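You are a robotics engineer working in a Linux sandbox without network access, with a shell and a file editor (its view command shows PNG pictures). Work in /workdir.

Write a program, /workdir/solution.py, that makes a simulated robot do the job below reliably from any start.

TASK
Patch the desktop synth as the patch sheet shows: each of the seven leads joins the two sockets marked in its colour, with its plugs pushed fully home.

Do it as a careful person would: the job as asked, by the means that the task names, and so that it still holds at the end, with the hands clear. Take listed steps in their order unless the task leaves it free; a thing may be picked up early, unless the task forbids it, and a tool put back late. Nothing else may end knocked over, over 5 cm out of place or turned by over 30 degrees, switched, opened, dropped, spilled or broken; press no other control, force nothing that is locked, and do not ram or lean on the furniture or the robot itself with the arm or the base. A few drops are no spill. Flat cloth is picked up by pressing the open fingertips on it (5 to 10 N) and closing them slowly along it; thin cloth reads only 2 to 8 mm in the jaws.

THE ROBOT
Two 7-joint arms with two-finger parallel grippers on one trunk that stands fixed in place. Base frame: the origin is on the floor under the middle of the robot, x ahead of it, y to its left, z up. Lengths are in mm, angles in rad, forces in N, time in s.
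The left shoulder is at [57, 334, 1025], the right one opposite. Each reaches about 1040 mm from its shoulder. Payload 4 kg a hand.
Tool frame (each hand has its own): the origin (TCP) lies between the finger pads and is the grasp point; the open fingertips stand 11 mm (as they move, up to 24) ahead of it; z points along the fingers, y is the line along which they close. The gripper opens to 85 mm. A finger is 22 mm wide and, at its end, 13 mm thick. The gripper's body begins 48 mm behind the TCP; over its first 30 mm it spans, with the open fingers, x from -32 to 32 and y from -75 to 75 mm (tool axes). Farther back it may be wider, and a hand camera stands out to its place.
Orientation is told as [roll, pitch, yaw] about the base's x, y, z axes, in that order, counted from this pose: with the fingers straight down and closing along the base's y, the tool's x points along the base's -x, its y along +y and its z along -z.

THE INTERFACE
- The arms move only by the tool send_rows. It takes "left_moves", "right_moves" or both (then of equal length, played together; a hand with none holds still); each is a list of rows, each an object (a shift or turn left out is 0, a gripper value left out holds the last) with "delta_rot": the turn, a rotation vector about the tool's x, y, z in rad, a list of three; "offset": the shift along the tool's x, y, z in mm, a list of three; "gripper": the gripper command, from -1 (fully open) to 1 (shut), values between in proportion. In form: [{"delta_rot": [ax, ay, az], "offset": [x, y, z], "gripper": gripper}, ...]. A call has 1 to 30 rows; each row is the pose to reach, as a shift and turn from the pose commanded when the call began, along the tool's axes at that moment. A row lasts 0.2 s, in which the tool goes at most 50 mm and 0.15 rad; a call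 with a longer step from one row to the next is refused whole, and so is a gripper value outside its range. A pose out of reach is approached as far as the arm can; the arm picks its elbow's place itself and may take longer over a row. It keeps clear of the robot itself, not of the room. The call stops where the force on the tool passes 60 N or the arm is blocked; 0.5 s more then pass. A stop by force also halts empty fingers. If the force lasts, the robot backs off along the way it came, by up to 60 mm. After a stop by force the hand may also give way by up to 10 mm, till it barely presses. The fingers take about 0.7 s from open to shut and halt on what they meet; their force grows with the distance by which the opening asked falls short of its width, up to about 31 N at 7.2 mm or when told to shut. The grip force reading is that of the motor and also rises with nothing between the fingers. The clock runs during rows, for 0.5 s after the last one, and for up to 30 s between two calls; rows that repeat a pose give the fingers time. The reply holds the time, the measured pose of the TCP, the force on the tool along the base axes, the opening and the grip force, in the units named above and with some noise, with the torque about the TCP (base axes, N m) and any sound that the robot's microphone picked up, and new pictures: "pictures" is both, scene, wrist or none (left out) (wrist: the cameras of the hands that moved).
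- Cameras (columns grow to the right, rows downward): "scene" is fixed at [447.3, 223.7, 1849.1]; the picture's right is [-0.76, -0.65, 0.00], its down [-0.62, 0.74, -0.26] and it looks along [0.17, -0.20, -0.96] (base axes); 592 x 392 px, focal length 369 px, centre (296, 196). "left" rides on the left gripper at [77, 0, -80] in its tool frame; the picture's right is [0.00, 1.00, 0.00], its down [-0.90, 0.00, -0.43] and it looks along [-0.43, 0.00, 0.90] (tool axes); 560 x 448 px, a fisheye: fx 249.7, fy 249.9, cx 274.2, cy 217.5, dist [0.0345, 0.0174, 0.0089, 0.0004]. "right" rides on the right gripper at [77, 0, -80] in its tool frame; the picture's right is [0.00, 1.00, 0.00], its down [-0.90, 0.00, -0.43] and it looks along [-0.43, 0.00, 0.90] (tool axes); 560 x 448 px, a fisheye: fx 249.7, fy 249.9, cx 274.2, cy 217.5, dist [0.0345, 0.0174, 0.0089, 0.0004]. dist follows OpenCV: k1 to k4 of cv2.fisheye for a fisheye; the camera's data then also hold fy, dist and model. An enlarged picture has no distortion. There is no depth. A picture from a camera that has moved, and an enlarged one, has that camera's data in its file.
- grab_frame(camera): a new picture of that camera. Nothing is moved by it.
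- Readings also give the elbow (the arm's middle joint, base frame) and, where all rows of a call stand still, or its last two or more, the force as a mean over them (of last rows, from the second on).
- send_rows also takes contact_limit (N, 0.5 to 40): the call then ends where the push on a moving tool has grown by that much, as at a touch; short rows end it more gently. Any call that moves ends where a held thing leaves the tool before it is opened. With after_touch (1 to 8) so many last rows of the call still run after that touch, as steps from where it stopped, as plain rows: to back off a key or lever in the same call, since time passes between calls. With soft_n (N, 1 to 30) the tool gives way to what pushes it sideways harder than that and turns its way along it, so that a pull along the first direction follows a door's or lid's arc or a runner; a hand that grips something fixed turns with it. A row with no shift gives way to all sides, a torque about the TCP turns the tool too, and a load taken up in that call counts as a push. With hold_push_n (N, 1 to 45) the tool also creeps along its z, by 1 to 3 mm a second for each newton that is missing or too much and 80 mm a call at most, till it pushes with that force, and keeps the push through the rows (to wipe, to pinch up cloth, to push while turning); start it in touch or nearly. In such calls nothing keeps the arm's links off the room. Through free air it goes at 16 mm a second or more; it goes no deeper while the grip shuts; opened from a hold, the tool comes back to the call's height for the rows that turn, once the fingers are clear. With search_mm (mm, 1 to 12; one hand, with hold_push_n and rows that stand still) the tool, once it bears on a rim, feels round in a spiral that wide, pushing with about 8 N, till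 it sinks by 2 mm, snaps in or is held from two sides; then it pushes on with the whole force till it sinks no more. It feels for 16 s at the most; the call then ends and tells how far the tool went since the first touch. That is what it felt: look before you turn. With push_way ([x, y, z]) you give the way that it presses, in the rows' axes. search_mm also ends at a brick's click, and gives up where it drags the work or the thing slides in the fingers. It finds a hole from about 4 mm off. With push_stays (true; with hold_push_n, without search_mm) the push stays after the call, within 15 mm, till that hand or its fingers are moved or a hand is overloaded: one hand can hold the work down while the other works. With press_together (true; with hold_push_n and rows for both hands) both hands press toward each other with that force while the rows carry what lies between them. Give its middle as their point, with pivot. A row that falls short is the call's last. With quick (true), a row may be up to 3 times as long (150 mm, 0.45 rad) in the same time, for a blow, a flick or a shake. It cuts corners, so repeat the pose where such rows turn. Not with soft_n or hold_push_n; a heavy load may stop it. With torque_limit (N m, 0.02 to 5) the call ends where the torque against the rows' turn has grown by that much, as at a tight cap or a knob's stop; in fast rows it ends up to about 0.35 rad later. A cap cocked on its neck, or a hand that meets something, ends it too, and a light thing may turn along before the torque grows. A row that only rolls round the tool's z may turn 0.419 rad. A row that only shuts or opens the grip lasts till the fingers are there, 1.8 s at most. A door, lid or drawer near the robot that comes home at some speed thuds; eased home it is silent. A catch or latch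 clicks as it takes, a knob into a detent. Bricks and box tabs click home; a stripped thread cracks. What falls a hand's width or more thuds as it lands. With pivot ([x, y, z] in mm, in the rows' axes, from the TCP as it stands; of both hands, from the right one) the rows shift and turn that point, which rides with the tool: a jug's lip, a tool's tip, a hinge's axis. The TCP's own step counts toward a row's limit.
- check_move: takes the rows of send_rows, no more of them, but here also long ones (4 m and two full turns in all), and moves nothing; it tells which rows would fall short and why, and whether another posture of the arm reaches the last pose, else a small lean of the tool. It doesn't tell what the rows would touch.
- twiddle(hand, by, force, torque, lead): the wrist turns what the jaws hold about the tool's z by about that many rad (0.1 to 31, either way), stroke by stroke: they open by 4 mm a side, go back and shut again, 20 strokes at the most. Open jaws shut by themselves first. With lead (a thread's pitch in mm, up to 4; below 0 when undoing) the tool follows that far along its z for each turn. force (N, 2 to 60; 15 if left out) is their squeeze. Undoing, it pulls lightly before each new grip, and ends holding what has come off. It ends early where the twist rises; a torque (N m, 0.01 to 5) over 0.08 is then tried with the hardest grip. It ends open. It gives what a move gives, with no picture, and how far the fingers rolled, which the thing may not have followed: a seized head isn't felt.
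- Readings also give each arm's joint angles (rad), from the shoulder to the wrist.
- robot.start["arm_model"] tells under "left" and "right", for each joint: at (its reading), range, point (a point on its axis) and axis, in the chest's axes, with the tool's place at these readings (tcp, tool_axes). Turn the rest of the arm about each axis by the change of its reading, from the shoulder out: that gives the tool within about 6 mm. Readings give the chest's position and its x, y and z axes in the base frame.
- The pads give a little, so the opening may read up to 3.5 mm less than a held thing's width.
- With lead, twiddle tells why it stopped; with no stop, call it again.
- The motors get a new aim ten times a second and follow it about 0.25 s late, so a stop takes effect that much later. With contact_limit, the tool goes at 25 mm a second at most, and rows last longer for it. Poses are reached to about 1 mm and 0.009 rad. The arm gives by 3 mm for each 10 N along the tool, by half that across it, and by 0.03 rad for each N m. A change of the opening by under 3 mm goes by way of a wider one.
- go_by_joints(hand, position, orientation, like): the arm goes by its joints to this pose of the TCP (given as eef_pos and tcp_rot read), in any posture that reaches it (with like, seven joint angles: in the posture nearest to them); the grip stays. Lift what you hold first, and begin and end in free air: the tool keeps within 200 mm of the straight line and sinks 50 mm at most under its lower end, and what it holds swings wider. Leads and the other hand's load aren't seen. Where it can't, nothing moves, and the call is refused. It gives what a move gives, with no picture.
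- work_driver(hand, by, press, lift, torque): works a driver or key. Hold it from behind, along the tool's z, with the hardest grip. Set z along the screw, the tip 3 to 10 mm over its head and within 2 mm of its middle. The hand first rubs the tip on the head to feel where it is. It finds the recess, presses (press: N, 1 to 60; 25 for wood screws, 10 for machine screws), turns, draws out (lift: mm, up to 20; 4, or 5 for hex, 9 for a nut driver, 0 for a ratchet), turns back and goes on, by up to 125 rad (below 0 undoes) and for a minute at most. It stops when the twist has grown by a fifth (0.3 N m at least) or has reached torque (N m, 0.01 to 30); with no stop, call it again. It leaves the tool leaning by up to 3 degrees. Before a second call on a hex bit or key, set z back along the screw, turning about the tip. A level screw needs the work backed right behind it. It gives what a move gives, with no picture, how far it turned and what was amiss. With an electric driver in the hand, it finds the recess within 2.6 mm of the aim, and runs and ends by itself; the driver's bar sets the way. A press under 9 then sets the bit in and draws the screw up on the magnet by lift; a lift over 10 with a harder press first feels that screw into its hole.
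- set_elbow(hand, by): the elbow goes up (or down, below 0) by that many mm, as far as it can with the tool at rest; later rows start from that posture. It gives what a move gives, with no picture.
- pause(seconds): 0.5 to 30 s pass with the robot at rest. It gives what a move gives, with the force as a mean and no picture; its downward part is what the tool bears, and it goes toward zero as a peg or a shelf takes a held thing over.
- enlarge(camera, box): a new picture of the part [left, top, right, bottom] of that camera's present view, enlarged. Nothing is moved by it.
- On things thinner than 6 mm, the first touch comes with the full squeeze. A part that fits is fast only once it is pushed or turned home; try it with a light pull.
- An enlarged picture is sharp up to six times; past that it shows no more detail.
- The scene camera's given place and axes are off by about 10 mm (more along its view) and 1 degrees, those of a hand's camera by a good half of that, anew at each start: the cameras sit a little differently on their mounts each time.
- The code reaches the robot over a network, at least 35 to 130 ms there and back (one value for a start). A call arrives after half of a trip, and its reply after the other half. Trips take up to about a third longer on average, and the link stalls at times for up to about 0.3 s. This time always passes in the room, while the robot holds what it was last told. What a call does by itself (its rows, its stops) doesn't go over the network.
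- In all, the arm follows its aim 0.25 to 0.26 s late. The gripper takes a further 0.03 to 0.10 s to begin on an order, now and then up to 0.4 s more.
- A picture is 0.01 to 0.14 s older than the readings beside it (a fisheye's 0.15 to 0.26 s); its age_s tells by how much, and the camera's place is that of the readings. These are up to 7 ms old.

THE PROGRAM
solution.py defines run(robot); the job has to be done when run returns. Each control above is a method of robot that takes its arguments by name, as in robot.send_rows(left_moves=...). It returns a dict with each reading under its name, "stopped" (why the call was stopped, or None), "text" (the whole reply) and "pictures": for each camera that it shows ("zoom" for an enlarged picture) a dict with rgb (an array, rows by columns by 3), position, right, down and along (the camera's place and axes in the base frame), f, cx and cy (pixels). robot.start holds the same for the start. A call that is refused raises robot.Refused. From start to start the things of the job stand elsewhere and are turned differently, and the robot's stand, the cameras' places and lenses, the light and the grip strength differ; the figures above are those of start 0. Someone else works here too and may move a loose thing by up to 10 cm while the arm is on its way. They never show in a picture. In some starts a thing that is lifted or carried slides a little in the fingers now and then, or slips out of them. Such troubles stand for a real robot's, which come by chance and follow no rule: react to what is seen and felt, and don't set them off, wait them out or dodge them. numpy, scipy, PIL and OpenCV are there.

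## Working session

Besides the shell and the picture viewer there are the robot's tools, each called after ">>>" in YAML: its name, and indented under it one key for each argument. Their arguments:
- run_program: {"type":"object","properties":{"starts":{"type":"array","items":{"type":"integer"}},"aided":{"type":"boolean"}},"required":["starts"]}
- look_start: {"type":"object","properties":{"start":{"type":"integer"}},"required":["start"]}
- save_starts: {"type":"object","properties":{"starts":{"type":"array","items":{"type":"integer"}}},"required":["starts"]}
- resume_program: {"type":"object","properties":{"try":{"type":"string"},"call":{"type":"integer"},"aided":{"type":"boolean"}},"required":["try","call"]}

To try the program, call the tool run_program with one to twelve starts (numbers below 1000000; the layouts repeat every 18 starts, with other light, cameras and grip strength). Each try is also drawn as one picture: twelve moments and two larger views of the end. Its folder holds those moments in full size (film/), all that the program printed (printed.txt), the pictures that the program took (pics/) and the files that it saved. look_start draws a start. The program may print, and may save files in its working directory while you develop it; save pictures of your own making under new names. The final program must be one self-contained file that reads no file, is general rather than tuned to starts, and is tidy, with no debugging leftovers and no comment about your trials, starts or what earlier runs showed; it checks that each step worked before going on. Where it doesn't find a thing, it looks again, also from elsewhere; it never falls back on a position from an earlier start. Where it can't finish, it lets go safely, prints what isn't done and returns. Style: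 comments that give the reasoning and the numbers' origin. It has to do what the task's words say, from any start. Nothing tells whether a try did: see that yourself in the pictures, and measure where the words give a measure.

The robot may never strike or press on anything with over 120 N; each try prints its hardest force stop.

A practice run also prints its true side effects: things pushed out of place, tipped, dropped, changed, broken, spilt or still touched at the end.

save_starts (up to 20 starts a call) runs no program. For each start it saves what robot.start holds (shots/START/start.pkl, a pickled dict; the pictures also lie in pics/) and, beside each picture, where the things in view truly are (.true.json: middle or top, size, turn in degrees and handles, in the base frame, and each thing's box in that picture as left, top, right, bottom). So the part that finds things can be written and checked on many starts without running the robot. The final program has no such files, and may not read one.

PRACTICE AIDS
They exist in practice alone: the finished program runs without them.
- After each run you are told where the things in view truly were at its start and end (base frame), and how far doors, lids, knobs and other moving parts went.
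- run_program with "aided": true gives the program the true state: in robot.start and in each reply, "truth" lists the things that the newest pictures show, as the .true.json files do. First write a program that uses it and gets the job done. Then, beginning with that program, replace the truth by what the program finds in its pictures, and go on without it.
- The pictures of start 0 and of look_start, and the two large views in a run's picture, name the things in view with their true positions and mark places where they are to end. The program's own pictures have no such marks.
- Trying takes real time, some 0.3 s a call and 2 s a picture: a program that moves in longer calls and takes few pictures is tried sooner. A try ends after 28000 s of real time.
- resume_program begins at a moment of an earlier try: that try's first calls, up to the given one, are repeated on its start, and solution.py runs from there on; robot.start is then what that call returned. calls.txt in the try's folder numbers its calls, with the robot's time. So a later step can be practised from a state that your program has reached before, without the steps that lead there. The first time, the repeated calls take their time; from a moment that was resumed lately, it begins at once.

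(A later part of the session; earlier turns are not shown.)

>>> run_program:
  starts: [283,288,289,290,292,293,294,295,297,298,299,286]
  aided: true

```text
start 283: the program ran to its end; ended at 1220 s after 596 calls; force stops 0; side effects: none; picture: runs/023_start283/film.png
truly, at the start (base frame, mm): red synth lead middle [676.0, 163.0, 743.0]; red synth plug middle [576.0, 157.0, 747.0], turned -119.0 degrees; red synth plug middle [583.0, 201.0, 747.0], turned 94.0 degrees; yellow synth lead middle [603.0, -248.0, 754.0]; yellow synth plug middle [576.0, -195.0, 747.0], turned 104.0 degrees; yellow synth plug middle [620.0, -192.0, 747.0], turned 54.0 degrees; white synth lead middle [817.0, -449.0, 743.0]; white synth plug middle [722.0, -480.0, 747.0], turned -119.0 degrees; white synth plug middle [717.0, -436.0, 747.0], turned 135.0 degrees; green synth lead middle [649.0, -318.0, 745.0]; green synth plug middle [576.0, -301.0, 747.0], turned -97.0 degrees; green synth plug middle [575.0, -257.0, 747.0], turned 92.0 degrees; blue synth lead middle [786.0, 298.0, 743.0]; blue synth plug middle [701.0, 245.0, 747.0], turned -91.0 degrees; blue synth plug middle [687.0, 286.0, 747.0], turned 127.0 degrees; orange synth lead middle [696.0, -499.0, 743.0]
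truly, at the end (base frame, mm): red synth lead middle [676.0, 163.0, 743.0]; red synth plug middle [576.0, 157.0, 747.0], turned -119.0 degrees; red synth plug middle [583.0, 201.0, 747.0], turned 94.0 degrees; yellow synth lead middle [733.0, -108.0, 828.0]; yellow synth plug middle [698.0, -131.0, 803.0], turned 64.0 degrees; yellow synth plug middle [737.0, -48.0, 803.0], turned 114.0 degrees; white synth lead middle [733.0, -140.0, 893.0]; white synth plug middle [741.0, -87.0, 803.0], turned -122.0 degrees; white synth plug middle [701.0, -171.0, 803.0], turned 137.0 degrees; green synth lead middle [753.0, -106.0, 833.0]; green synth plug middle [744.0, -128.0, 803.0], turned 104.0 degrees; green synth plug middle [695.0, -91.0, 803.0], turned -132.0 degrees; blue synth lead middle [786.0, 298.0, 743.0]; blue synth plug middle [701.0, 245.0, 747.0], turned -91.0 degrees; blue synth plug middle [687.0, 286.0, 747.0], turned 127.0 degrees; orange synth lead middle [696.0, -497.0, 743.0]
open [] troubles 6 sim 1219.9

start 288: the program ran to its end; ended at 1262 s after 609 calls; force stops 0; side effects: none; picture: runs/023_start288/film.png
truly, at the start (base frame, mm): red synth lead middle [798.0, 206.0, 747.0]; red synth plug middle [699.0, 175.0, 748.0], turned -64.0 degrees; red synth plug middle [703.0, 236.0, 747.0], turned -93.0 degrees; yellow synth lead middle [587.0, -139.0, 743.0]; yellow synth plug middle [551.0, -46.0, 747.0], turned 174.0 degrees; yellow synth plug middle [594.0, -39.0, 747.0], turned 68.0 degrees; white synth lead middle [831.0, -365.0, 743.0]; white synth plug middle [733.0, -385.0, 747.0], turned -96.0 degrees; white synth plug middle [734.0, -341.0, 747.0], turned 93.0 degrees; green synth lead middle [692.0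, -317.0, 743.0]; green synth plug middle [596.0, -353.0, 747.0], turned -95.0 degrees; green synth plug middle [595.0, -309.0, 747.0], turned 125.0 degrees; blue synth lead middle [733.0, 456.0, 743.0]; blue synth plug middle [657.0, 391.0, 747.0], turned -83.0 degrees; blue synth plug middle [636.0, 430.0, 747.0], turned 135.0 degrees; orange synth lead middle [664.0, -422.0, 743.0]
truly, at the end (base frame, mm): red synth lead middle [717.0, 52.0, 891.0]; red synth plug middle [732.0, 83.0, 803.0], turned -93.0 degrees; red synth plug middle [688.0, 41.0, 803.0], turned 86.0 degrees; yellow synth lead middle [744.0, -11.0, 852.0]; yellow synth plug middle [734.0, 43.0, 803.0], turned -139.0 degrees; yellow synth plug middle [691.0, -39.0, 803.0], turned 157.0 degrees; white synth lead middle [748.0, -53.0, 860.0]; white synth plug middle [692.0, -79.0, 803.0], turned 98.0 degrees; white synth plug middle [735.0, 3.0, 803.0], turned -75.0 degrees; green synth lead middle [692.0, -317.0, 743.0]; green synth plug middle [596.0, -353.0, 747.0], turned -96.0 degrees; green synth plug middle [595.0, -309.0, 747.0], turned 125.0 degrees; blue synth lead middle [733.0, 456.0, 743.0]; blue synth plug middle [657.0, 391.0, 747.0], turned -83.0 degrees; blue synth plug middle [636.0, 430.0, 747.0], turned 135.0 degrees; orange synth lead middle [664.0, -422.0, 743.0]
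open [] troubles 4 sim 1262.2

start 289: the program ran to its end; ended at 1039 s after 496 calls; force stops 0; side effects: none; picture: runs/023_start289/film.png
truly, at the start (base frame, mm): red synth lead middle [734.0, 156.0, 743.0]; red synth plug middle [635.0, 144.0, 747.0], turned -115.0 degrees; red synth plug middle [639.0, 187.0, 747.0], turned 98.0 degrees; yellow synth lead middle [612.0, -104.0, 743.0]; yellow synth plug middle [566.0, -15.0, 747.0], turned -180.0 degrees; yellow synth plug middle [608.0, -4.0, 747.0], turned 74.0 degrees; white synth lead middle [673.0, -447.0, 743.0]; white synth plug middle [583.0, -491.0, 747.0], turned -99.0 degrees; white synth plug middle [573.0, -449.0, 747.0], turned 141.0 degrees; green synth lead middle [685.0, -361.0, 743.0]; green synth plug middle [586.0, -379.0, 747.0], turned -114.0 degrees; green synth plug middle [588.0, -335.0, 747.0], turned 126.0 degrees; blue synth lead middle [679.0, 289.0, 743.0]; blue synth plug middle [593.0, 239.0, 747.0], turned -93.0 degrees; blue synth plug middle [580.0, 281.0, 747.0], turned 125.0 degrees; orange synth lead middle [728.0, -629.0, 743.0]
truly, at the end (base frame, mm): red synth lead middle [707.0, -18.0, 898.0]; red synth plug middle [684.0, -49.0, 803.0], turned -77.0 degrees; red synth plug middle [732.0, -10.0, 803.0], turned 65.0 degrees; yellow synth lead middle [717.0, -93.0, 832.0]; yellow synth plug middle [730.0, -50.0, 803.0], turned -121.0 degrees; yellow synth plug middle [681.0, -129.0, 803.0], turned 168.0 degrees; white synth lead middle [682.0, -112.0, 856.0]; white synth plug middle [729.0, -90.0, 803.0], turned -101.0 degrees; white synth plug middle [680.0, -169.0, 803.0], turned -46.0 degrees; green synth lead middle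 [685.0, -361.0, 743.0]; green synth plug middle [586.0, -379.0, 747.0], turned -114.0 degrees; green synth plug middle [588.0, -335.0, 747.0], turned 126.0 degrees; blue synth lead middle [679.0, 289.0, 743.0]; blue synth plug middle [593.0, 239.0, 747.0], turned -93.0 degrees; blue synth plug middle [580.0, 281.0, 747.0], turned 125.0 degrees; orange synth lead middle [728.0, -629.0, 743.0]
open [] troubles 2 sim 1039.2

start 290: the program ran to its end; ended at 1403 s after 688 calls; force stops 0; side effects: none; picture: runs/023_start290/film.png
truly, at the start (base frame, mm): red synth lead middle [805.0, 359.0, 743.0]; red synth plug middle [725.0, 300.0, 747.0], turned -86.0 degrees; red synth plug middle [707.0, 340.0, 747.0], turned 127.0 degrees; yellow synth lead middle [572.0, -7.0, 743.0]; yellow synth plug middle [547.0, 90.0, 747.0], turned 166.0 degrees; yellow synth plug middle [591.0, 91.0, 747.0], turned 60.0 degrees; white synth lead middle [734.0, -327.0, 743.0]; white synth plug middle [634.0, -336.0, 747.0], turned -120.0 degrees; white synth plug middle [641.0, -292.0, 747.0], turned 120.0 degrees; green synth lead middle [706.0, -236.0, 743.0]; green synth plug middle [608.0, -255.0, 747.0], turned -114.0 degrees; green synth plug middle [609.0, -211.0, 747.0], turned 126.0 degrees; blue synth lead middle [748.0, 477.0, 743.0]; blue synth plug middle [652.0, 449.0, 747.0], turned -107.0 degrees; blue synth plug middle [649.0, 493.0, 747.0], turned 112.0 degrees; orange synth lead middle [713.0, -442.0, 743.0]
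truly, at the end (base frame, mm): red synth lead middle [805.0, 359.0, 743.0]; red synth plug middle [725.0, 300.0, 747.0], turned -86.0 degrees; red synth plug middle [707.0, 340.0, 747.0], turned 127.0 degrees; yellow synth lead middle [721.0, 48.0, 819.0]; yellow synth plug middle [714.0, 98.0, 803.0], turned -131.0 degrees; yellow synth plug middle [672.0, 16.0, 803.0], turned 158.0 degrees; white synth lead middle [736.0, 0.0, 861.0]; white synth plug middle [674.0, -24.0, 803.0], turned 28.0 degrees; white synth plug middle [716.0, 58.0, 803.0], turned -1.0 degrees; green synth lead middle [718.0, 69.0, 862.0]; green synth plug middle [718.0, 18.0, 803.0], turned 126.0 degrees; green synth plug middle [670.0, 56.0, 803.0], turned -39.0 degrees; blue synth lead middle [748.0, 477.0, 743.0]; blue synth plug middle [652.0, 449.0, 747.0], turned -107.0 degrees; blue synth plug middle [649.0, 493.0, 747.0], turned 112.0 degrees; orange synth lead middle [713.0, -442.0, 743.0]
open [] troubles 7 sim 1403.0

start 292: the program ran to its end; ended at 1145 s after 539 calls; force stops 0; side effects: none; picture: runs/023_start292/film.png
truly, at the start (base frame, mm): red synth lead middle [812.0, 195.0, 743.0]; red synth plug middle [712.0, 195.0, 747.0], turned -122.0 degrees; red synth plug middle [722.0, 238.0, 747.0], turned 91.0 degrees; yellow synth lead middle [590.0, -66.0, 743.0]; yellow synth plug middle [548.0, 25.0, 747.0], turned 177.0 degrees; yellow synth plug middle [591.0, 34.0, 747.0], turned 71.0 degrees; white synth lead middle [723.0, -412.0, 743.0]; white synth plug middle [625.0, -435.0, 747.0], turned -112.0 degrees; white synth plug middle [625.0, -391.0, 747.0], turned 128.0 degrees; green synth lead middle [690.0, -326.0, 743.0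]; green synth plug middle [593.0, -350.0, 747.0], turned -111.0 degrees; green synth plug middle [592.0, -306.0, 747.0], turned 129.0 degrees; blue synth lead middle [801.0, 375.0, 743.0]; blue synth plug middle [719.0, 319.0, 747.0], turned -89.0 degrees; blue synth plug middle [702.0, 360.0, 747.0], turned 129.0 degrees; orange synth lead middle [693.0, -525.0, 743.0]
truly, at the end (base frame, mm): red synth lead middle [812.0, 195.0, 743.0]; red synth plug middle [712.0, 195.0, 747.0], turned -122.0 degrees; red synth plug middle [722.0, 238.0, 747.0], turned 91.0 degrees; yellow synth lead middle [730.0, -46.0, 844.0]; yellow synth plug middle [717.0, 3.0, 803.0], turned -127.0 degrees; yellow synth plug middle [669.0, -76.0, 803.0], turned 154.0 degrees; white synth lead middle [708.0, -87.0, 830.0]; white synth plug middle [668.0, -116.0, 803.0], turned 107.0 degrees; white synth plug middle [716.0, -37.0, 803.0], turned -165.0 degrees; green synth lead middle [724.0, -31.0, 851.0]; green synth plug middle [716.0, -77.0, 803.0], turned 142.0 degrees; green synth plug middle [670.0, -36.0, 803.0], turned -56.0 degrees; blue synth lead middle [684.0, -157.0, 894.0]; blue synth plug middle [714.0, -157.0, 803.0], turned -138.0 degrees; blue synth plug middle [667.0, -196.0, 803.0], turned 142.0 degrees; orange synth lead middle [693.0, -525.0, 743.0]
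open [] troubles 3 sim 1145.0

start 293: the program ran to its end; ended at 1180 s after 556 calls; force stops 0; side effects: none; picture: runs/023_start293/film.png
truly, at the start (base frame, mm): red synth lead middle [740.0, 290.0, 743.0]; red synth plug middle [641.0, 302.0, 747.0], turned -129.0 degrees; red synth plug middle [656.0, 343.0, 747.0], turned 84.0 degrees; yellow synth lead middle [580.0, 9.0, 743.0]; yellow synth plug middle [558.0, 107.0, 747.0], turned 165.0 degrees; yellow synth plug middle [602.0, 107.0, 747.0], turned 59.0 degrees; white synth lead middle [718.0, -329.0, 743.0]; white synth plug middle [620.0, -347.0, 747.0], turned -114.0 degrees; white synth plug middle [621.0, -303.0, 747.0], turned 126.0 degrees; green synth lead middle [734.0, -241.0, 743.0]; green synth plug middle [635.0, -256.0, 747.0], turned -116.0 degrees; green synth plug middle [638.0, -212.0, 747.0], turned 124.0 degrees; blue synth lead middle [711.0, 478.0, 743.0]; blue synth plug middle [633.0, 416.0, 747.0], turned -84.0 degrees; blue synth plug middle [614.0, 455.0, 747.0], turned 134.0 degrees; orange synth lead middle [695.0, -451.0, 743.0]
truly, at the end (base frame, mm): red synth lead middle [740.0, 290.0, 743.0]; red synth plug middle [641.0, 302.0, 747.0], turned -129.0 degrees; red synth plug middle [656.0, 343.0, 747.0], turned 84.0 degrees; yellow synth lead middle [714.0, 65.0, 824.0]; yellow synth plug middle [728.0, 104.0, 803.0], turned -137.0 degrees; yellow synth plug middle [678.0, 27.0, 803.0], turned 148.0 degrees; white synth lead middle [736.0, 13.0, 846.0]; white synth plug middle [675.0, -13.0, 803.0], turned 68.0 degrees; white synth plug middle [726.0, 64.0, 803.0], turned -6.0 degrees; green synth lead middle [730.0, 75.0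, 860.0]; green synth plug middle [724.0, 24.0, 803.0], turned 124.0 degrees; green synth plug middle [680.0, 67.0, 803.0], turned -36.0 degrees; blue synth lead middle [702.0, -65.0, 898.0]; blue synth plug middle [671.0, -93.0, 803.0], turned -43.0 degrees; blue synth plug middle [719.0, -56.0, 803.0], turned 58.0 degrees; orange synth lead middle [695.0, -451.0, 743.0]
open [] troubles 3 sim 1180.2

start 294: the program ran to its end; ended at 1189 s after 556 calls; force stops 0; side effects: none; picture: runs/023_start294/film.png
truly, at the start (base frame, mm): red synth lead middle [801.0, 409.0, 743.0]; red synth plug middle [716.0, 356.0, 747.0], turned -90.0 degrees; red synth plug middle [701.0, 398.0, 747.0], turned 123.0 degrees; yellow synth lead middle [568.0, -1.0, 743.0]; yellow synth plug middle [545.0, 96.0, 747.0], turned 166.0 degrees; yellow synth plug middle [589.0, 97.0, 747.0], turned 60.0 degrees; white synth lead middle [758.0, -286.0, 743.0]; white synth plug middle [659.0, -301.0, 747.0], turned -116.0 degrees; white synth plug middle [662.0, -258.0, 747.0], turned 124.0 degrees; green synth lead middle [701.0, -193.0, 743.0]; green synth plug middle [604.0, -217.0, 747.0], turned -111.0 degrees; green synth plug middle [603.0, -173.0, 747.0], turned 129.0 degrees; blue synth lead middle [808.0, 500.0, 743.0]; blue synth plug middle [708.0, 501.0, 747.0], turned -124.0 degrees; blue synth plug middle [719.0, 544.0, 747.0], turned 94.0 degrees; orange synth lead middle [705.0, -429.0, 743.0]
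truly, at the end (base frame, mm): red synth lead middle [801.0, 409.0, 743.0]; red synth plug middle [716.0, 356.0, 747.0], turned -90.0 degrees; red synth plug middle [701.0, 398.0, 747.0], turned 123.0 degrees; yellow synth lead middle [658.0, 95.0, 856.0]; yellow synth plug middle [706.0, 144.0, 803.0], turned -125.0 degrees; yellow synth plug middle [660.0, 64.0, 803.0], turned 165.0 degrees; white synth lead middle [652.0, 75.0, 828.0]; white synth plug middle [660.0, 24.0, 803.0], turned -137.0 degrees; white synth plug middle [706.0, 105.0, 803.0], turned 74.0 degrees; green synth lead middle [703.0, 114.0, 830.0]; green synth plug middle [706.0, 64.0, 803.0], turned 116.0 degrees; green synth plug middle [660.0, 105.0, 803.0], turned -53.0 degrees; blue synth lead middle [808.0, 500.0, 743.0]; blue synth plug middle [708.0, 501.0, 747.0], turned -124.0 degrees; blue synth plug middle [719.0, 544.0, 747.0], turned 94.0 degrees; orange synth lead middle [705.0, -429.0, 743.0]
open [] troubles 3 sim 1189.2

start 295: the program ran to its end; ended at 1445 s after 620 calls; force stops 0; side effects: none; picture: runs/023_start295/film.png
truly, at the start (base frame, mm): red synth lead middle [777.0, 416.0, 743.0]; red synth plug middle [702.0, 351.0, 747.0], turned 163.0 degrees; red synth plug middle [680.0, 389.0, 747.0], turned -92.0 degrees; yellow synth lead middle [554.0, -51.0, 743.0]; yellow synth plug middle [544.0, 49.0, 747.0], turned 158.0 degrees; yellow synth plug middle [587.0, 44.0, 747.0], turned 52.0 degrees; white synth lead middle [712.0, -268.0, 743.0]; white synth plug middle [613.0, -284.0, 747.0], turned -115.0 degrees; white synth plug middle [616.0, -240.0, 747.0], turned 125.0 degrees; green synth lead middle [712.0, -186.0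, 743.0]; green synth plug middle [613.0, -203.0, 747.0], turned -115.0 degrees; green synth plug middle [616.0, -159.0, 747.0], turned 125.0 degrees; blue synth lead middle [703.0, 456.0, 743.0]; blue synth plug middle [604.0, 471.0, 747.0], turned -144.0 degrees; blue synth plug middle [620.0, 512.0, 747.0], turned 90.0 degrees; orange synth lead middle [789.0, -347.0, 743.0]
truly, at the end (base frame, mm): red synth lead middle [715.0, 168.0, 898.0]; red synth plug middle [680.0, 156.0, 803.0], turned -34.0 degrees; red synth plug middle [728.0, 193.0, 803.0], turned 52.0 degrees; yellow synth lead middle [715.0, 103.0, 837.0]; yellow synth plug middle [726.0, 153.0, 803.0], turned -132.0 degrees; yellow synth plug middle [674.0, 76.0, 803.0], turned 154.0 degrees; white synth lead middle [729.0, 50.0, 855.0]; white synth plug middle [672.0, 37.0, 803.0], turned 18.0 degrees; white synth plug middle [723.0, 113.0, 803.0], turned -135.0 degrees; green synth lead middle [712.0, -186.0, 743.0]; green synth plug middle [613.0, -203.0, 747.0], turned 121.0 degrees; green synth plug middle [616.0, -159.0, 747.0], turned 125.0 degrees; blue synth lead middle [703.0, 456.0, 743.0]; blue synth plug middle [604.0, 471.0, 747.0], turned -144.0 degrees; blue synth plug middle [620.0, 512.0, 747.0], turned 90.0 degrees; orange synth lead middle [789.0, -347.0, 743.0]
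open ['purple'] troubles 22 sim 1443.9

start 297: the program ran to its end; ended at 1261 s after 599 calls; force stops 0; side effects: none; picture: runs/023_start297/film.png
truly, at the start (base frame, mm): red synth lead middle [752.0, 202.0, 743.0]; red synth plug middle [653.0, 191.0, 747.0], turned -116.0 degrees; red synth plug middle [658.0, 235.0, 747.0], turned 97.0 degrees; yellow synth lead middle [582.0, -224.0, 743.0]; yellow synth plug middle [550.0, -129.0, 747.0], turned 171.0 degrees; yellow synth plug middle [594.0, -124.0, 747.0], turned 65.0 degrees; white synth lead middle [822.0, -461.0, 743.0]; white synth plug middle [723.0, -445.0, 747.0], turned -134.0 degrees; white synth plug middle [740.0, -404.0, 747.0], turned 106.0 degrees; green synth lead middle [681.0, -328.0, 743.0]; green synth plug middle [600.0, -387.0, 747.0], turned -90.0 degrees; green synth plug middle [583.0, -347.0, 747.0], turned 154.0 degrees; blue synth lead middle [788.0, 318.0, 743.0]; blue synth plug middle [688.0, 319.0, 747.0], turned -124.0 degrees; blue synth plug middle [698.0, 361.0, 747.0], turned 95.0 degrees; orange synth lead middle [824.0, -540.0, 743.0]
truly, at the end (base frame, mm): red synth lead middle [752.0, 202.0, 743.0]; red synth plug middle [653.0, 191.0, 747.0], turned -116.0 degrees; red synth plug middle [658.0, 235.0, 747.0], turned 97.0 degrees; yellow synth lead middle [708.0, -51.0, 825.0]; yellow synth plug middle [731.0, -3.0, 803.0], turned -121.0 degrees; yellow synth plug middle [680.0, -79.0, 803.0], turned 173.0 degrees; white synth lead middle [693.0, -84.0, 833.0]; white synth plug middle [677.0, -119.0, 803.0], turned 171.0 degrees; white synth plug middle [729.0, -42.0, 803.0], turned 163.0 degrees; green synth lead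 middle [734.0, -37.0, 852.0]; green synth plug middle [726.0, -83.0, 803.0], turned 175.0 degrees; green synth plug middle [683.0, -39.0, 803.0], turned -61.0 degrees; blue synth lead middle [713.0, -193.0, 892.0]; blue synth plug middle [721.0, -162.0, 803.0], turned -33.0 degrees; blue synth plug middle [672.0, -199.0, 803.0], turned -26.0 degrees; orange synth lead middle [824.0, -540.0, 743.0]
open [] troubles 6 sim 1261.3

start 298: the program ran to its end; ended at 1158 s after 540 calls; force stops 0; side effects: none; picture: runs/023_start298/film.png
truly, at the start (base frame, mm): red synth lead middle [835.0, 269.0, 743.0]; red synth plug middle [739.0, 240.0, 747.0], turned -95.0 degrees; red synth plug middle [736.0, 283.0, 747.0], turned 108.0 degrees; yellow synth lead middle [543.0, -78.0, 743.0]; yellow synth plug middle [562.0, 20.0, 747.0], turned 141.0 degrees; yellow synth plug middle [602.0, 3.0, 747.0], turned 35.0 degrees; white synth lead middle [731.0, -394.0, 743.0]; white synth plug middle [631.0, -399.0, 747.0], turned -122.0 degrees; white synth plug middle [639.0, -355.0, 747.0], turned 118.0 degrees; green synth lead middle [663.0, -255.0, 744.0]; green synth plug middle [574.0, -229.0, 747.0], turned -121.0 degrees; green synth plug middle [587.0, -187.0, 747.0], turned 80.0 degrees; blue synth lead middle [743.0, 360.0, 743.0]; blue synth plug middle [648.0, 390.0, 747.0], turned -140.0 degrees; blue synth plug middle [670.0, 428.0, 747.0], turned 78.0 degrees; orange synth lead middle [764.0, -477.0, 743.0]
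truly, at the end (base frame, mm): red synth lead middle [835.0, 269.0, 743.0]; red synth plug middle [739.0, 240.0, 747.0], turned -95.0 degrees; red synth plug middle [736.0, 283.0, 747.0], turned 108.0 degrees; yellow synth lead middle [727.0, 0.0, 861.0]; yellow synth plug middle [740.0, 55.0, 803.0], turned -132.0 degrees; yellow synth plug middle [690.0, -23.0, 803.0], turned 162.0 degrees; white synth lead middle [748.0, -33.0, 861.0]; white synth plug middle [688.0, -63.0, 803.0], turned 139.0 degrees; white synth plug middle [738.0, 15.0, 803.0], turned -54.0 degrees; green synth lead middle [717.0, -10.0, 834.0]; green synth plug middle [692.0, 17.0, 803.0], turned -37.0 degrees; green synth plug middle [736.0, -25.0, 803.0], turned -141.0 degrees; blue synth lead middle [743.0, 360.0, 743.0]; blue synth plug middle [648.0, 390.0, 747.0], turned -140.0 degrees; blue synth plug middle [670.0, 428.0, 747.0], turned 78.0 degrees; orange synth lead middle [706.0, -167.0, 899.0]
open [] troubles 3 sim 1157.3

start 299: the program ran to its end; ended at 1244 s after 581 calls; force stops 0; side effects: none; picture: runs/023_start299/film.png
truly, at the start (base frame, mm): red synth lead middle [688.0, 308.0, 743.0]; red synth plug middle [588.0, 303.0, 747.0], turned -120.0 degrees; red synth plug middle [596.0, 347.0, 747.0], turned 94.0 degrees; yellow synth lead middle [585.0, 22.0, 743.0]; yellow synth plug middle [555.0, 118.0, 747.0], turned 169.0 degrees; yellow synth plug middle [599.0, 122.0, 747.0], turned 63.0 degrees; white synth lead middle [751.0, -298.0, 743.0]; white synth plug middle [662.0, -344.0, 747.0], turned -97.0 degrees; white synth plug middle [651.0, -301.0, 747.0], turned 143.0 degrees; green synth lead middle [736.0, -230.0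, 743.0]; green synth plug middle [640.0, -258.0, 747.0], turned -109.0 degrees; green synth plug middle [637.0, -214.0, 747.0], turned 132.0 degrees; blue synth lead middle [807.0, 446.0, 743.0]; blue synth plug middle [719.0, 399.0, 747.0], turned -95.0 degrees; blue synth plug middle [708.0, 441.0, 747.0], turned 123.0 degrees; orange synth lead middle [689.0, -391.0, 743.0]
truly, at the end (base frame, mm): red synth lead middle [688.0, 308.0, 743.0]; red synth plug middle [588.0, 303.0, 747.0], turned -120.0 degrees; red synth plug middle [596.0, 347.0, 747.0], turned 94.0 degrees; yellow synth lead middle [713.0, 41.0, 854.0]; yellow synth plug middle [714.0, 98.0, 803.0], turned -129.0 degrees; yellow synth plug middle [666.0, 18.0, 803.0], turned 159.0 degrees; white synth lead middle [718.0, 9.0, 848.0]; white synth plug middle [713.0, 58.0, 803.0], turned 169.0 degrees; white synth plug middle [665.0, -22.0, 803.0], turned -3.0 degrees; green synth lead middle [708.0, 68.0, 868.0]; green synth plug middle [712.0, 17.0, 803.0], turned 146.0 degrees; green synth plug middle [666.0, 58.0, 803.0], turned -27.0 degrees; blue synth lead middle [677.0, -61.0, 891.0]; blue synth plug middle [710.0, -62.0, 803.0], turned -78.0 degrees; blue synth plug middle [663.0, -102.0, 803.0], turned 102.0 degrees; orange synth lead middle [689.0, -391.0, 743.0]
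open [] troubles 3 sim 1243.5

start 286: the program ran to its end; ended at 1289 s after 626 calls; force stops 0; side effects: none; picture: runs/023_start286/film.png
truly, at the start (base frame, mm): red synth lead middle [767.0, 379.0, 743.0]; red synth plug middle [669.0, 353.0, 747.0], turned -103.0 degrees; red synth plug middle [669.0, 397.0, 747.0], turned 121.0 degrees; yellow synth lead middle [617.0, -57.0, 743.0]; yellow synth plug middle [556.0, 22.0, 747.0], turned -170.0 degrees; yellow synth plug middle [596.0, 41.0, 747.0], turned 86.0 degrees; white synth lead middle [704.0, -267.0, 743.0]; white synth plug middle [607.0, -294.0, 747.0], turned -109.0 degrees; white synth plug middle [605.0, -250.0, 747.0], turned 131.0 degrees; green synth lead middle [668.0, -156.0, 743.0]; green synth plug middle [572.0, -172.0, 747.0], turned -101.0 degrees; green synth plug middle [570.0, -128.0, 747.0], turned 99.0 degrees; blue synth lead middle [798.0, 422.0, 745.0]; blue synth plug middle [708.0, 466.0, 747.0], turned -123.0 degrees; blue synth plug middle [736.0, 500.0, 747.0], turned -130.0 degrees; orange synth lead middle [694.0, -389.0, 743.0]
truly, at the end (base frame, mm): red synth lead middle [767.0, 379.0, 743.0]; red synth plug middle [669.0, 353.0, 747.0], turned -103.0 degrees; red synth plug middle [669.0, 397.0, 747.0], turned 121.0 degrees; yellow synth lead middle [684.0, 106.0, 830.0]; yellow synth plug middle [732.0, 154.0, 803.0], turned -142.0 degrees; yellow synth plug middle [690.0, 71.0, 803.0], turned 179.0 degrees; white synth lead middle [744.0, 55.0, 861.0]; white synth plug middle [734.0, 113.0, 804.0], turned 8.0 degrees; white synth plug middle [693.0, 31.0, 803.0], turned 68.0 degrees; green synth lead middle [721.0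, 126.0, 826.0]; green synth plug middle [736.0, 74.0, 803.0], turned 169.0 degrees; green synth plug middle [688.0, 111.0, 803.0], turned -52.0 degrees; blue synth lead middle [798.0, 422.0, 745.0]; blue synth plug middle [708.0, 466.0, 747.0], turned -123.0 degrees; blue synth plug middle [736.0, 500.0, 747.0], turned -130.0 degrees; orange synth lead middle [694.0, -389.0, 743.0]
open [] troubles 5 sim 1288.6
```

```bash
cd /workdir; for d in runs/023_start*; do echo "== $d"; grep -E "^(LEAD|INJECT|TROUBLE|INSPECT|SYNTH|PRINT|LOST|STRETCH|END|Trace)|heard: .*(pop)" $d/log.txt | grep -vE "^(PRINT All|END|INSPECT doubts set\(\) proud \[\] set\(\) gone \[\])" | sed -e 's/^#\([0-9]*\) .*heard/#\1 heard/' -e 's/^LEAD \([a-z]*\) .*/LEAD \1/' | cut -c1-130 | awk '{ if ($1=="LEAD") printf "\n%s ", $0; else printf "| %s ", $0 }' | cut -c1-900; echo; done
```

```text
== runs/023_start283

LEAD yellow | SYNTH MOVED | TROUBLE yellow the right fingers met something beside the yellow plug t 114.6 | SYNTH MOVED | INJECT taker left | LOST left 
LEAD green | INJECT lane2 left | TROUBLE green the lead has slipped out of the left hand t 401.2 | LOST left 
LEAD white | INJECT over_wait right | TROUBLE white stopped in row 1 (left hand): the force on the tool changed by as much as was asked; the commanded pose now li t 749 | LOST right | TROUBLE white the dangling white plug moves away from the right hand t 860.5 
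LEAD purple | INJECT lane left | TROUBLE purple the lead has slipped out of the left hand t 997.2 | LOST left | TROUBLE purple the left fingers met something beside the purple plug t 1037.6 

== runs/023_start286

LEAD yellow | INJECT taker right | LOST right 
LEAD green | SYNTH MOVED | INJECT lane2 left | TROUBLE green the lead has slipped out of the left hand t 347.7 | LOST left | TROUBLE green the left fingers met something beside the green plug t 374.1 | SYNTH MOVED | TROUBLE green the left fingers met something beside the green plug t 413.9 
LEAD purple | INJECT over_wait right | LOST right | #378 heard: pop 
LEAD white | INJECT lane right | TROUBLE white the lead has slipped out of the right hand t 960.6 | LOST right | TROUBLE white the left jaws closed to 7.3 mm, not on a barrel t 1037.3 

== runs/023_start288

LEAD yellow | INJECT taker right | LOST right | TROUBLE yellow the yellow plug has slid in the left jaws t 245.9 | #128 heard: pop 
LEAD white | INJECT lane2 left | TROUBLE white the lead has slipped out of the left hand t 476.4 | LOST left 
LEAD purple | INJECT over_wait right | PRINT The right hand lets the purple lead go: the jaws hold only its cable 
LEAD red | TROUBLE red the left fingers met something beside the red plug t 1020.3 | INJECT lane left | TROUBLE red the lead has slipped out of the left hand t 1067.2 | LOST left 

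== runs/023_start289

LEAD yellow | INJECT taker right | LOST right 
LEAD purple | INJECT lane2 right | TROUBLE purple the lead has slipped out of the right hand t 349.1 | LOST right 
LEAD white | INJECT over_wait right | LOST right | #332 heard: pop 
LEAD red | INJECT lane left | TROUBLE red the lead has slipped out of the left hand t 861.0 | LOST left 

== runs/023_start290

LEAD yellow | INJECT taker right | LOST right 
LEAD white | INJECT lane2 left | TROUBLE white the lead has slipped out of the left hand t 361.6 | LOST left 
LEAD green | INJECT over_wait left | LOST left | #326 heard: pop | TROUBLE green the dangling green plug moves away from the left hand t 792.4 | TROUBLE green the dangling green plug moves away from the left hand t 843.8 | TROUBLE green the dangling green plug moves away from the left hand t 897.1 | TROUBLE green the dangling green plug moves away from the left hand t 956.5 | TROUBLE green the dangling green plug moves away from the left hand t 1009.7 
LEAD purple | INJECT lane left | TROUBLE purple the lead has slipped out of the left hand t 1219.2 | LOST left 

== runs/023_start292

LEAD yellow | INJECT taker right | LOST right 
LEAD white | INJECT lane2 left | TROUBLE white the lead has slipped out of the left hand t 381.5 | LOST left 
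LEAD green | INJECT over_wait right | LOST right | #354 heard: pop 
LEAD blue | INJECT lane left | TROUBLE blue the lead has slipped out of the left hand t 916.7 | LOST left | TROUBLE blue the left fingers met something beside the blue plug t 956.9 

== runs/023_start293

LEAD yellow | INJECT taker right | LOST right | TROUBLE yellow the yellow plug has slid in the left jaws t 254.7 | #137 heard: pop 
LEAD white | INJECT lane2 left | TROUBLE white the lead has slipped out of the left hand t 494.0 | LOST left 
LEAD green | INJECT over_wait left | LOST left | #396 heard: pop 
LEAD blue | INJECT lane left | TROUBLE blue the lead has slipped out of the left hand t 1004.7 | LOST left 

== runs/023_start294

LEAD yellow | INJECT taker right | LOST right 
LEAD white | INJECT lane2 left | TROUBLE white the lead has slipped out of the left hand t 351.2 | LOST left 
LEAD green | INJECT over_wait left | LOST left | #340 heard: pop 
LEAD purple | INJECT lane left | TROUBLE purple the lead has slipped out of the left hand t 896.0 | LOST left | INSPECT doubts set() proud [] {2} gone [12] {'snap': 9, 'pop': 0} 
LEAD white | TROUBLE white stopped in row 4 (left hand): the force on the tool changed by as much as was asked; the commanded pose now li t 110 | INSPECT doubts set() proud [3] set() gone [] {'snap': 9, 'pop': 0} 

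== runs/023_start295

LEAD yellow | INJECT taker right | LOST right 
LEAD purple | INJECT lane2 right | TROUBLE purple the lead has slipped out of the right hand t 348.7 | LOST right | TROUBLE purple no plug of the lead can be grasped where it lies t 370.6 | TROUBLE purple the right jaws closed to 3.7 mm, not on a barrel t 407.1 | TROUBLE purple no plug of the lead can be grasped where it lies t 425.5 | TROUBLE purple no plug of the lead can be grasped where it lies t 442.1 | TROUBLE purple no plug of the lead can be grasped where it lies t 458.5 | TROUBLE purple no plug of the lead can be grasped where it lies t 475.0 | TROUBLE purple no plug of the lead can be grasped where it lies t 491.4 | TROUBLE purple no plug of the lead can be grasped where it lies t 507.9 
LEAD white | INJECT over_wait left | LOST left | #309 heard: pop | TROUBLE white no white plug was seen dangling t 777.8 
LEAD red | INJECT lane left | TROUBLE red the lead has slipped out of the left hand t 1057.7 | LOST left | INSPECT doubts set() proud [] set() gone [12] {'snap': 7, 'pop': 0} 
LEAD purple | TROUBLE purple no plug of the lead can be grasped where it lies t 1261.0 | TROUBLE purple no plug of the lead can be grasped where it lies t 1277.4 | TROUBLE purple no plug of the lead can be grasped where it lies t 1293.5 | TROUBLE purple no plug of the lead can be grasped where it lies t 1309.7 | TROUBLE purple no plug of the lead can be grasped where it lies t 1325.8 | TROUBLE purple no plug of the lead can be grasped where it lies t 1342.0 | TROUBLE purple no plug of the lead can be grasped where it lies t 1358.1 | TROUBLE purple no plug of the lead can be grasped where it lies t 1373.9 | TROUBLE purple no plug of the lead can be grasped where it lies t 1389.9 
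LEAD purple | TROUBLE purple no plug of the lead can be grasped where it lies t 1427.9 | TROUBLE purple no plug of the lead can be grasped where it lies t 1443.9 | Traceback (most recent call last): | Traceback (most recent call last): 

== runs/023_start297

LEAD yellow | INJECT taker right | LOST right 
LEAD white | INJECT lane2 left | TROUBLE white the lead has slipped out of the left hand t 372.5 | LOST left 
LEAD green | INJECT over_wait right | LOST right | #339 heard: pop 
LEAD blue | INJECT lane left | TROUBLE blue the lead has slipped out of the left hand t 908.7 | LOST left | TROUBLE blue the left fingers met something beside the blue plug t 940.7 | TROUBLE blue the left fingers met something beside the blue plug t 974.1 | TROUBLE blue the dangling blue plug moves away from the right hand t 1056.7 | TROUBLE blue the dangling blue plug moves away from the right hand t 1104.8 

== runs/023_start298

LEAD yellow | INJECT taker right | LOST right 
LEAD green | INJECT lane2 left | TROUBLE green the lead has slipped out of the left hand t 370.6 | LOST left 
LEAD white | INJECT over_wait right | LOST right | #335 heard: pop 
LEAD orange | INJECT lane right | TROUBLE orange the lead has slipped out of the right hand t 895.4 | LOST right | TROUBLE orange the dangling orange plug moves away from the right hand t 1015.1 

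== runs/023_start299

LEAD yellow | INJECT taker right | LOST right 
LEAD white | INJECT lane2 left | TROUBLE white the lead has slipped out of the left hand t 368.8 | LOST left | TROUBLE white the left fingers met something beside the white plug t 403.3 
LEAD green | INJECT over_wait left | LOST left | #360 heard: pop 
LEAD blue | INJECT lane left | TROUBLE blue the lead has slipped out of the left hand t 940.8 | LOST left | INSPECT doubts set() proud [] {11} gone [3] {'snap': 9, 'pop': 0} 
LEAD yellow | INSPECT doubts set() proud [5] set() gone [] {'snap': 9, 'pop': 0} 
```

```bash
cd /workdir; for s in 283 286; do echo == $s; grep -nE "^synth|synth check|SYNTH MOVED" runs/023_start$s/log.txt | cut -c1-170 | head -12; done; echo; grep -E "^synth" runs/022_start283/log.txt | cut -c1-100; grep "synth check" runs/022_start283/log.txt | head -3; echo; for s in 294 299; do echo == $s; grep -nE "usual|INSPECT" runs/023_start$s/log.txt | cut -c1-170; done; grep -n -A12 "usual" runs/023_start294/log.txt | grep standing | head -0; grep -nE "standing white" runs/023_start294/log.txt | cut -c1-220;  grep -nE "standing yellow" runs/023_start299/log.txt | cut -c1-220
```

```text
== 283
57:synth [722.643, -149.491, 796.222, 0.08] 0.56 wall -668.4911435934175 {'red': [0, 9], 'yellow': [1, 11], 'white': [2, 12], 'green': [3, 10], 'blue': [5, 14], 'orange':
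65:  synth check right 0.75 16 [2.5, 2.4, 0.0, -0.0] 3.7
66:SYNTH MOVED
87:  synth check right 0.75 16 [-2.6, -3.2, 0.0, 0.0] 4.8
88:SYNTH MOVED
309:  synth check right 0.72 14 [0.2, 1.5, 0.0, -0.0] 1.7
376:  synth check right 0.71 14 [0.152, 0.001, 0.0, -0.004] 0.8
562:  synth check right 0.62 12 [0.097, 0.696, 0.0, -0.005] 1.1
737:  synth check right 0.56 10 [-0.529, 0.618, 0.0, -0.004] 1.2
934:  synth check right 0.58 10 [0.427, 0.704, 0.0, -0.005] 1.4
968:  synth check right 0.54 10 [0.249, 0.971, 0.0, -0.003] 1.3
996:  synth check right 0.54 10 [0.996, 1.467, 0.0, -0.005] 2.4
== 286
55:synth [714.912, 52.026, 794.184, 0.05] 0.6 wall -466.9740582661373 {'red': [0, 9], 'yellow': [1, 11], 'white': [2, 12], 'green': [3, 10], 'blue': [5, 14], 'orange': [6
62:  synth check left 0.73 16 [-0.17, -0.083, 0.0, -0.0] 0.3
270:  synth check left 0.58 13 [-2.7, 1.3, 0.0, -0.0] 3.6
271:SYNTH MOVED
334:  synth check left 0.61 12 [2.3, -1.9, 0.0, 0.0] 3.0
361:  synth check left 0.58 13 [3.1, -1.3, 0.0, 0.0] 3.7
362:SYNTH MOVED
391:  synth check left 0.61 13 [0.049, -0.568, 0.0, -0.0] 0.6
605:  synth check left 0.53 12 [0.117, -0.94, 0.0, 0.0] 1.0
727:  synth check left 0.44 9 [-1.7, 0.6, 0.0, -0.0] 2.0
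883:  synth check left 0.48 10 [-0.39, -0.019, 0.0, -0.0] 0.4
913:  synth check left 0.5 10 [-1.406, -0.316, 0.0, -0.001] 1.5

synth [722.245, -149.997, 794.21, 0.076] 0.51 wall -668.9969022986604 {'red': [0, 9], 'yellow': [1, 
  synth check right 0.74 16 [0.65, 1.112, 0.0, -0.0] 1.3
  synth check right 0.76 16 [-0.409, 1.405, 0.0, 0.002] 1.6
  synth check right 0.7 13 [0.243, 0.733, 0.0, 0.002] 0.9

== 294
1028:  usual -1.3 {2: (np.float64(3.2), np.float64(0.89)), 3: (np.float64(1.9), np.float64(0.66))}
1041:  usual -1.2 {}
1042:INSPECT doubts set() proud [] {2} gone [12] {'snap': 9, 'pop': 0}
1110:  usual -1.7 {3: (np.float64(5.3), np.float64(0.65))}
1123:  usual 0.3 {}
1124:INSPECT doubts set() proud [3] set() gone [] {'snap': 9, 'pop': 0}
== 299
1074:  usual 0.5 {11: (np.float64(2.9), np.float64(0.95))}
1086:  usual -0.1 {}
1087:INSPECT doubts set() proud [] {11} gone [3] {'snap': 9, 'pop': 0}
1134:  usual 2.1 {5: (np.float64(9.9), np.float64(0.74))}
1146:  usual -0.4 {}
1147:INSPECT doubts set() proud [5] set() gone [] {'snap': 9, 'pop': 0}
1022:  standing white 0.18 [-1.0, -1.0, 17.2] [([0.394, 0.221, -1.026], 0.98), ([-0.7, -0.5, 11.5], 0.48)] T[660, 25, 803]/0 T[706, 105, 803]/0
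1023:  standing white 0.35 [0.1, 0.7, -2.9] [([0.4, 0.7, 1.9], 0.89), ([0.4, 0.7, -5.7], 0.83)] T[660, 25, 803]/0 T[706, 105, 803]/0
1035:  standing white 0.63 [-1.0, 1.0, -1.7] [([-0.978, 0.69, -1.055], 0.93), ([-0.978, 0.689, -1.051], 0.93)] T[660, 25, 803]/0 T[706, 105, 803]/0
1036:  standing white 0.59 [-1.0, 1.0, 1.7] [([-1.07, 0.779, -0.929], 0.93), ([-1.07, 0.777, -0.931], 0.93)] T[660, 25, 803]/0 T[706, 105, 803]/0
1052:  standing white 0.67 [-0.3, -0.7, 1.7] [([0.067, 0.206, -0.265], 1.0), ([0.066, 0.207, -0.264], 1.0)] T[660, 25, 803]/0 T[706, 105, 803]/0
1067:  standing white 0.67 [-1.0, 0.0, 0.0] [([0.587, -0.181, -1.054], 0.86), ([0.586, -0.181, -1.054], 0.86)] T[660, 25, 803]/0 T[706, 105, 803]/1
1104:  standing white 0.21 [-1.0, -1.0, 6.2] [([-0.262, -0.148, -1.209], 0.76), ([-0.1, -0.3, 11.3], 0.59)] T[660, 24, 803]/0 T[706, 105, 803]/0
1105:  standing white 0.28 [-0.4, 0.4, -2.7] [([-0.1, 0.0, -2.0], 0.79), ([-0.1, 0.0, -2.0], 0.79)] T[660, 24, 803]/0 T[706, 105, 803]/0
1117:  standing white 0.58 [-1.0, 1.0, 0.25] [([-1.6, 1.3, 0.3], 0.93), ([-1.6, 1.3, 0.3], 0.93)] T[660, 24, 803]/0 T[706, 105, 803]/0
1118:  standing white 0.58 [-1.0, 1.0, 5.0] [([-1.9, 1.4, 0.9], 0.92), ([-1.9, 1.4, 0.9], 0.92)] T[660, 24, 803]/0 T[706, 105, 803]/0
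1066:  standing yellow 0.86 [0.714, 0.714, 0.571] [([0.4, 1.1, 3.4], 0.95), ([0.54, 1.007, 0.956], 0.99)] T[714, 98, 803]/0 T[666, 18, 803]/0
1067:  standing yellow 1.0 [0.1, 0.9, 1.5] [([0.399, 1.055, 1.305], 0.83), ([0.411, 1.055, 1.275], 0.83)] T[714, 98, 803]/0 T[666, 18, 803]/0
1078:  standing yellow 1.0 [-0.478, 0.391, -0.174] [([-0.788, 0.371, 0.096], 1.0), ([-0.782, 0.382, 0.094], 1.0)] T[714, 98, 803]/0 T[666, 18, 803]/0
1079:  standing yellow 0.98 [-0.737, 0.474, 0.921] [([-0.838, 0.554, 0.756], 0.89), ([-0.835, 0.553, 0.756], 0.89)] T[714, 98, 803]/0 T[666, 18, 803]/0
1097:  standing yellow 0.94 [1.0, -0.5, -1.5] [([0.48, 0.547, -0.201], 0.93), ([0.48, 0.547, -0.201], 0.93)] T[714, 98, 803]/0 T[666, 18, 803]/0
1126:  standing yellow 0.88 [0.3, 0.7, 3.7] [([0.4, 0.7, 2.5], 0.98), ([0.4, 0.7, 2.6], 0.98)] T[714, 98, 803]/0 T[666, 18, 803]/0
1127:  standing yellow 0.95 [0.2, -0.2, 2.5] [([0.3, 0.1, 2.1], 0.84), ([0.2, 0.1, 2.1], 0.76)] T[714, 98, 803]/0 T[666, 18, 803]/0
1138:  standing yellow 0.92 [-0.833, 0.333, 0.583] [([-0.549, 0.426, -0.221], 1.0), ([-0.536, 0.443, -0.247], 1.0)] T[714, 98, 803]/0 T[666, 18, 803]/0
1139:  standing yellow 0.88 [-0.556, 0.333, -0.389] [([-0.734, 0.615, 0.422], 0.84), ([-0.731, 0.605, 0.43], 0.84)] T[714, 98, 803]/0 T[666, 18, 803]/0
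```

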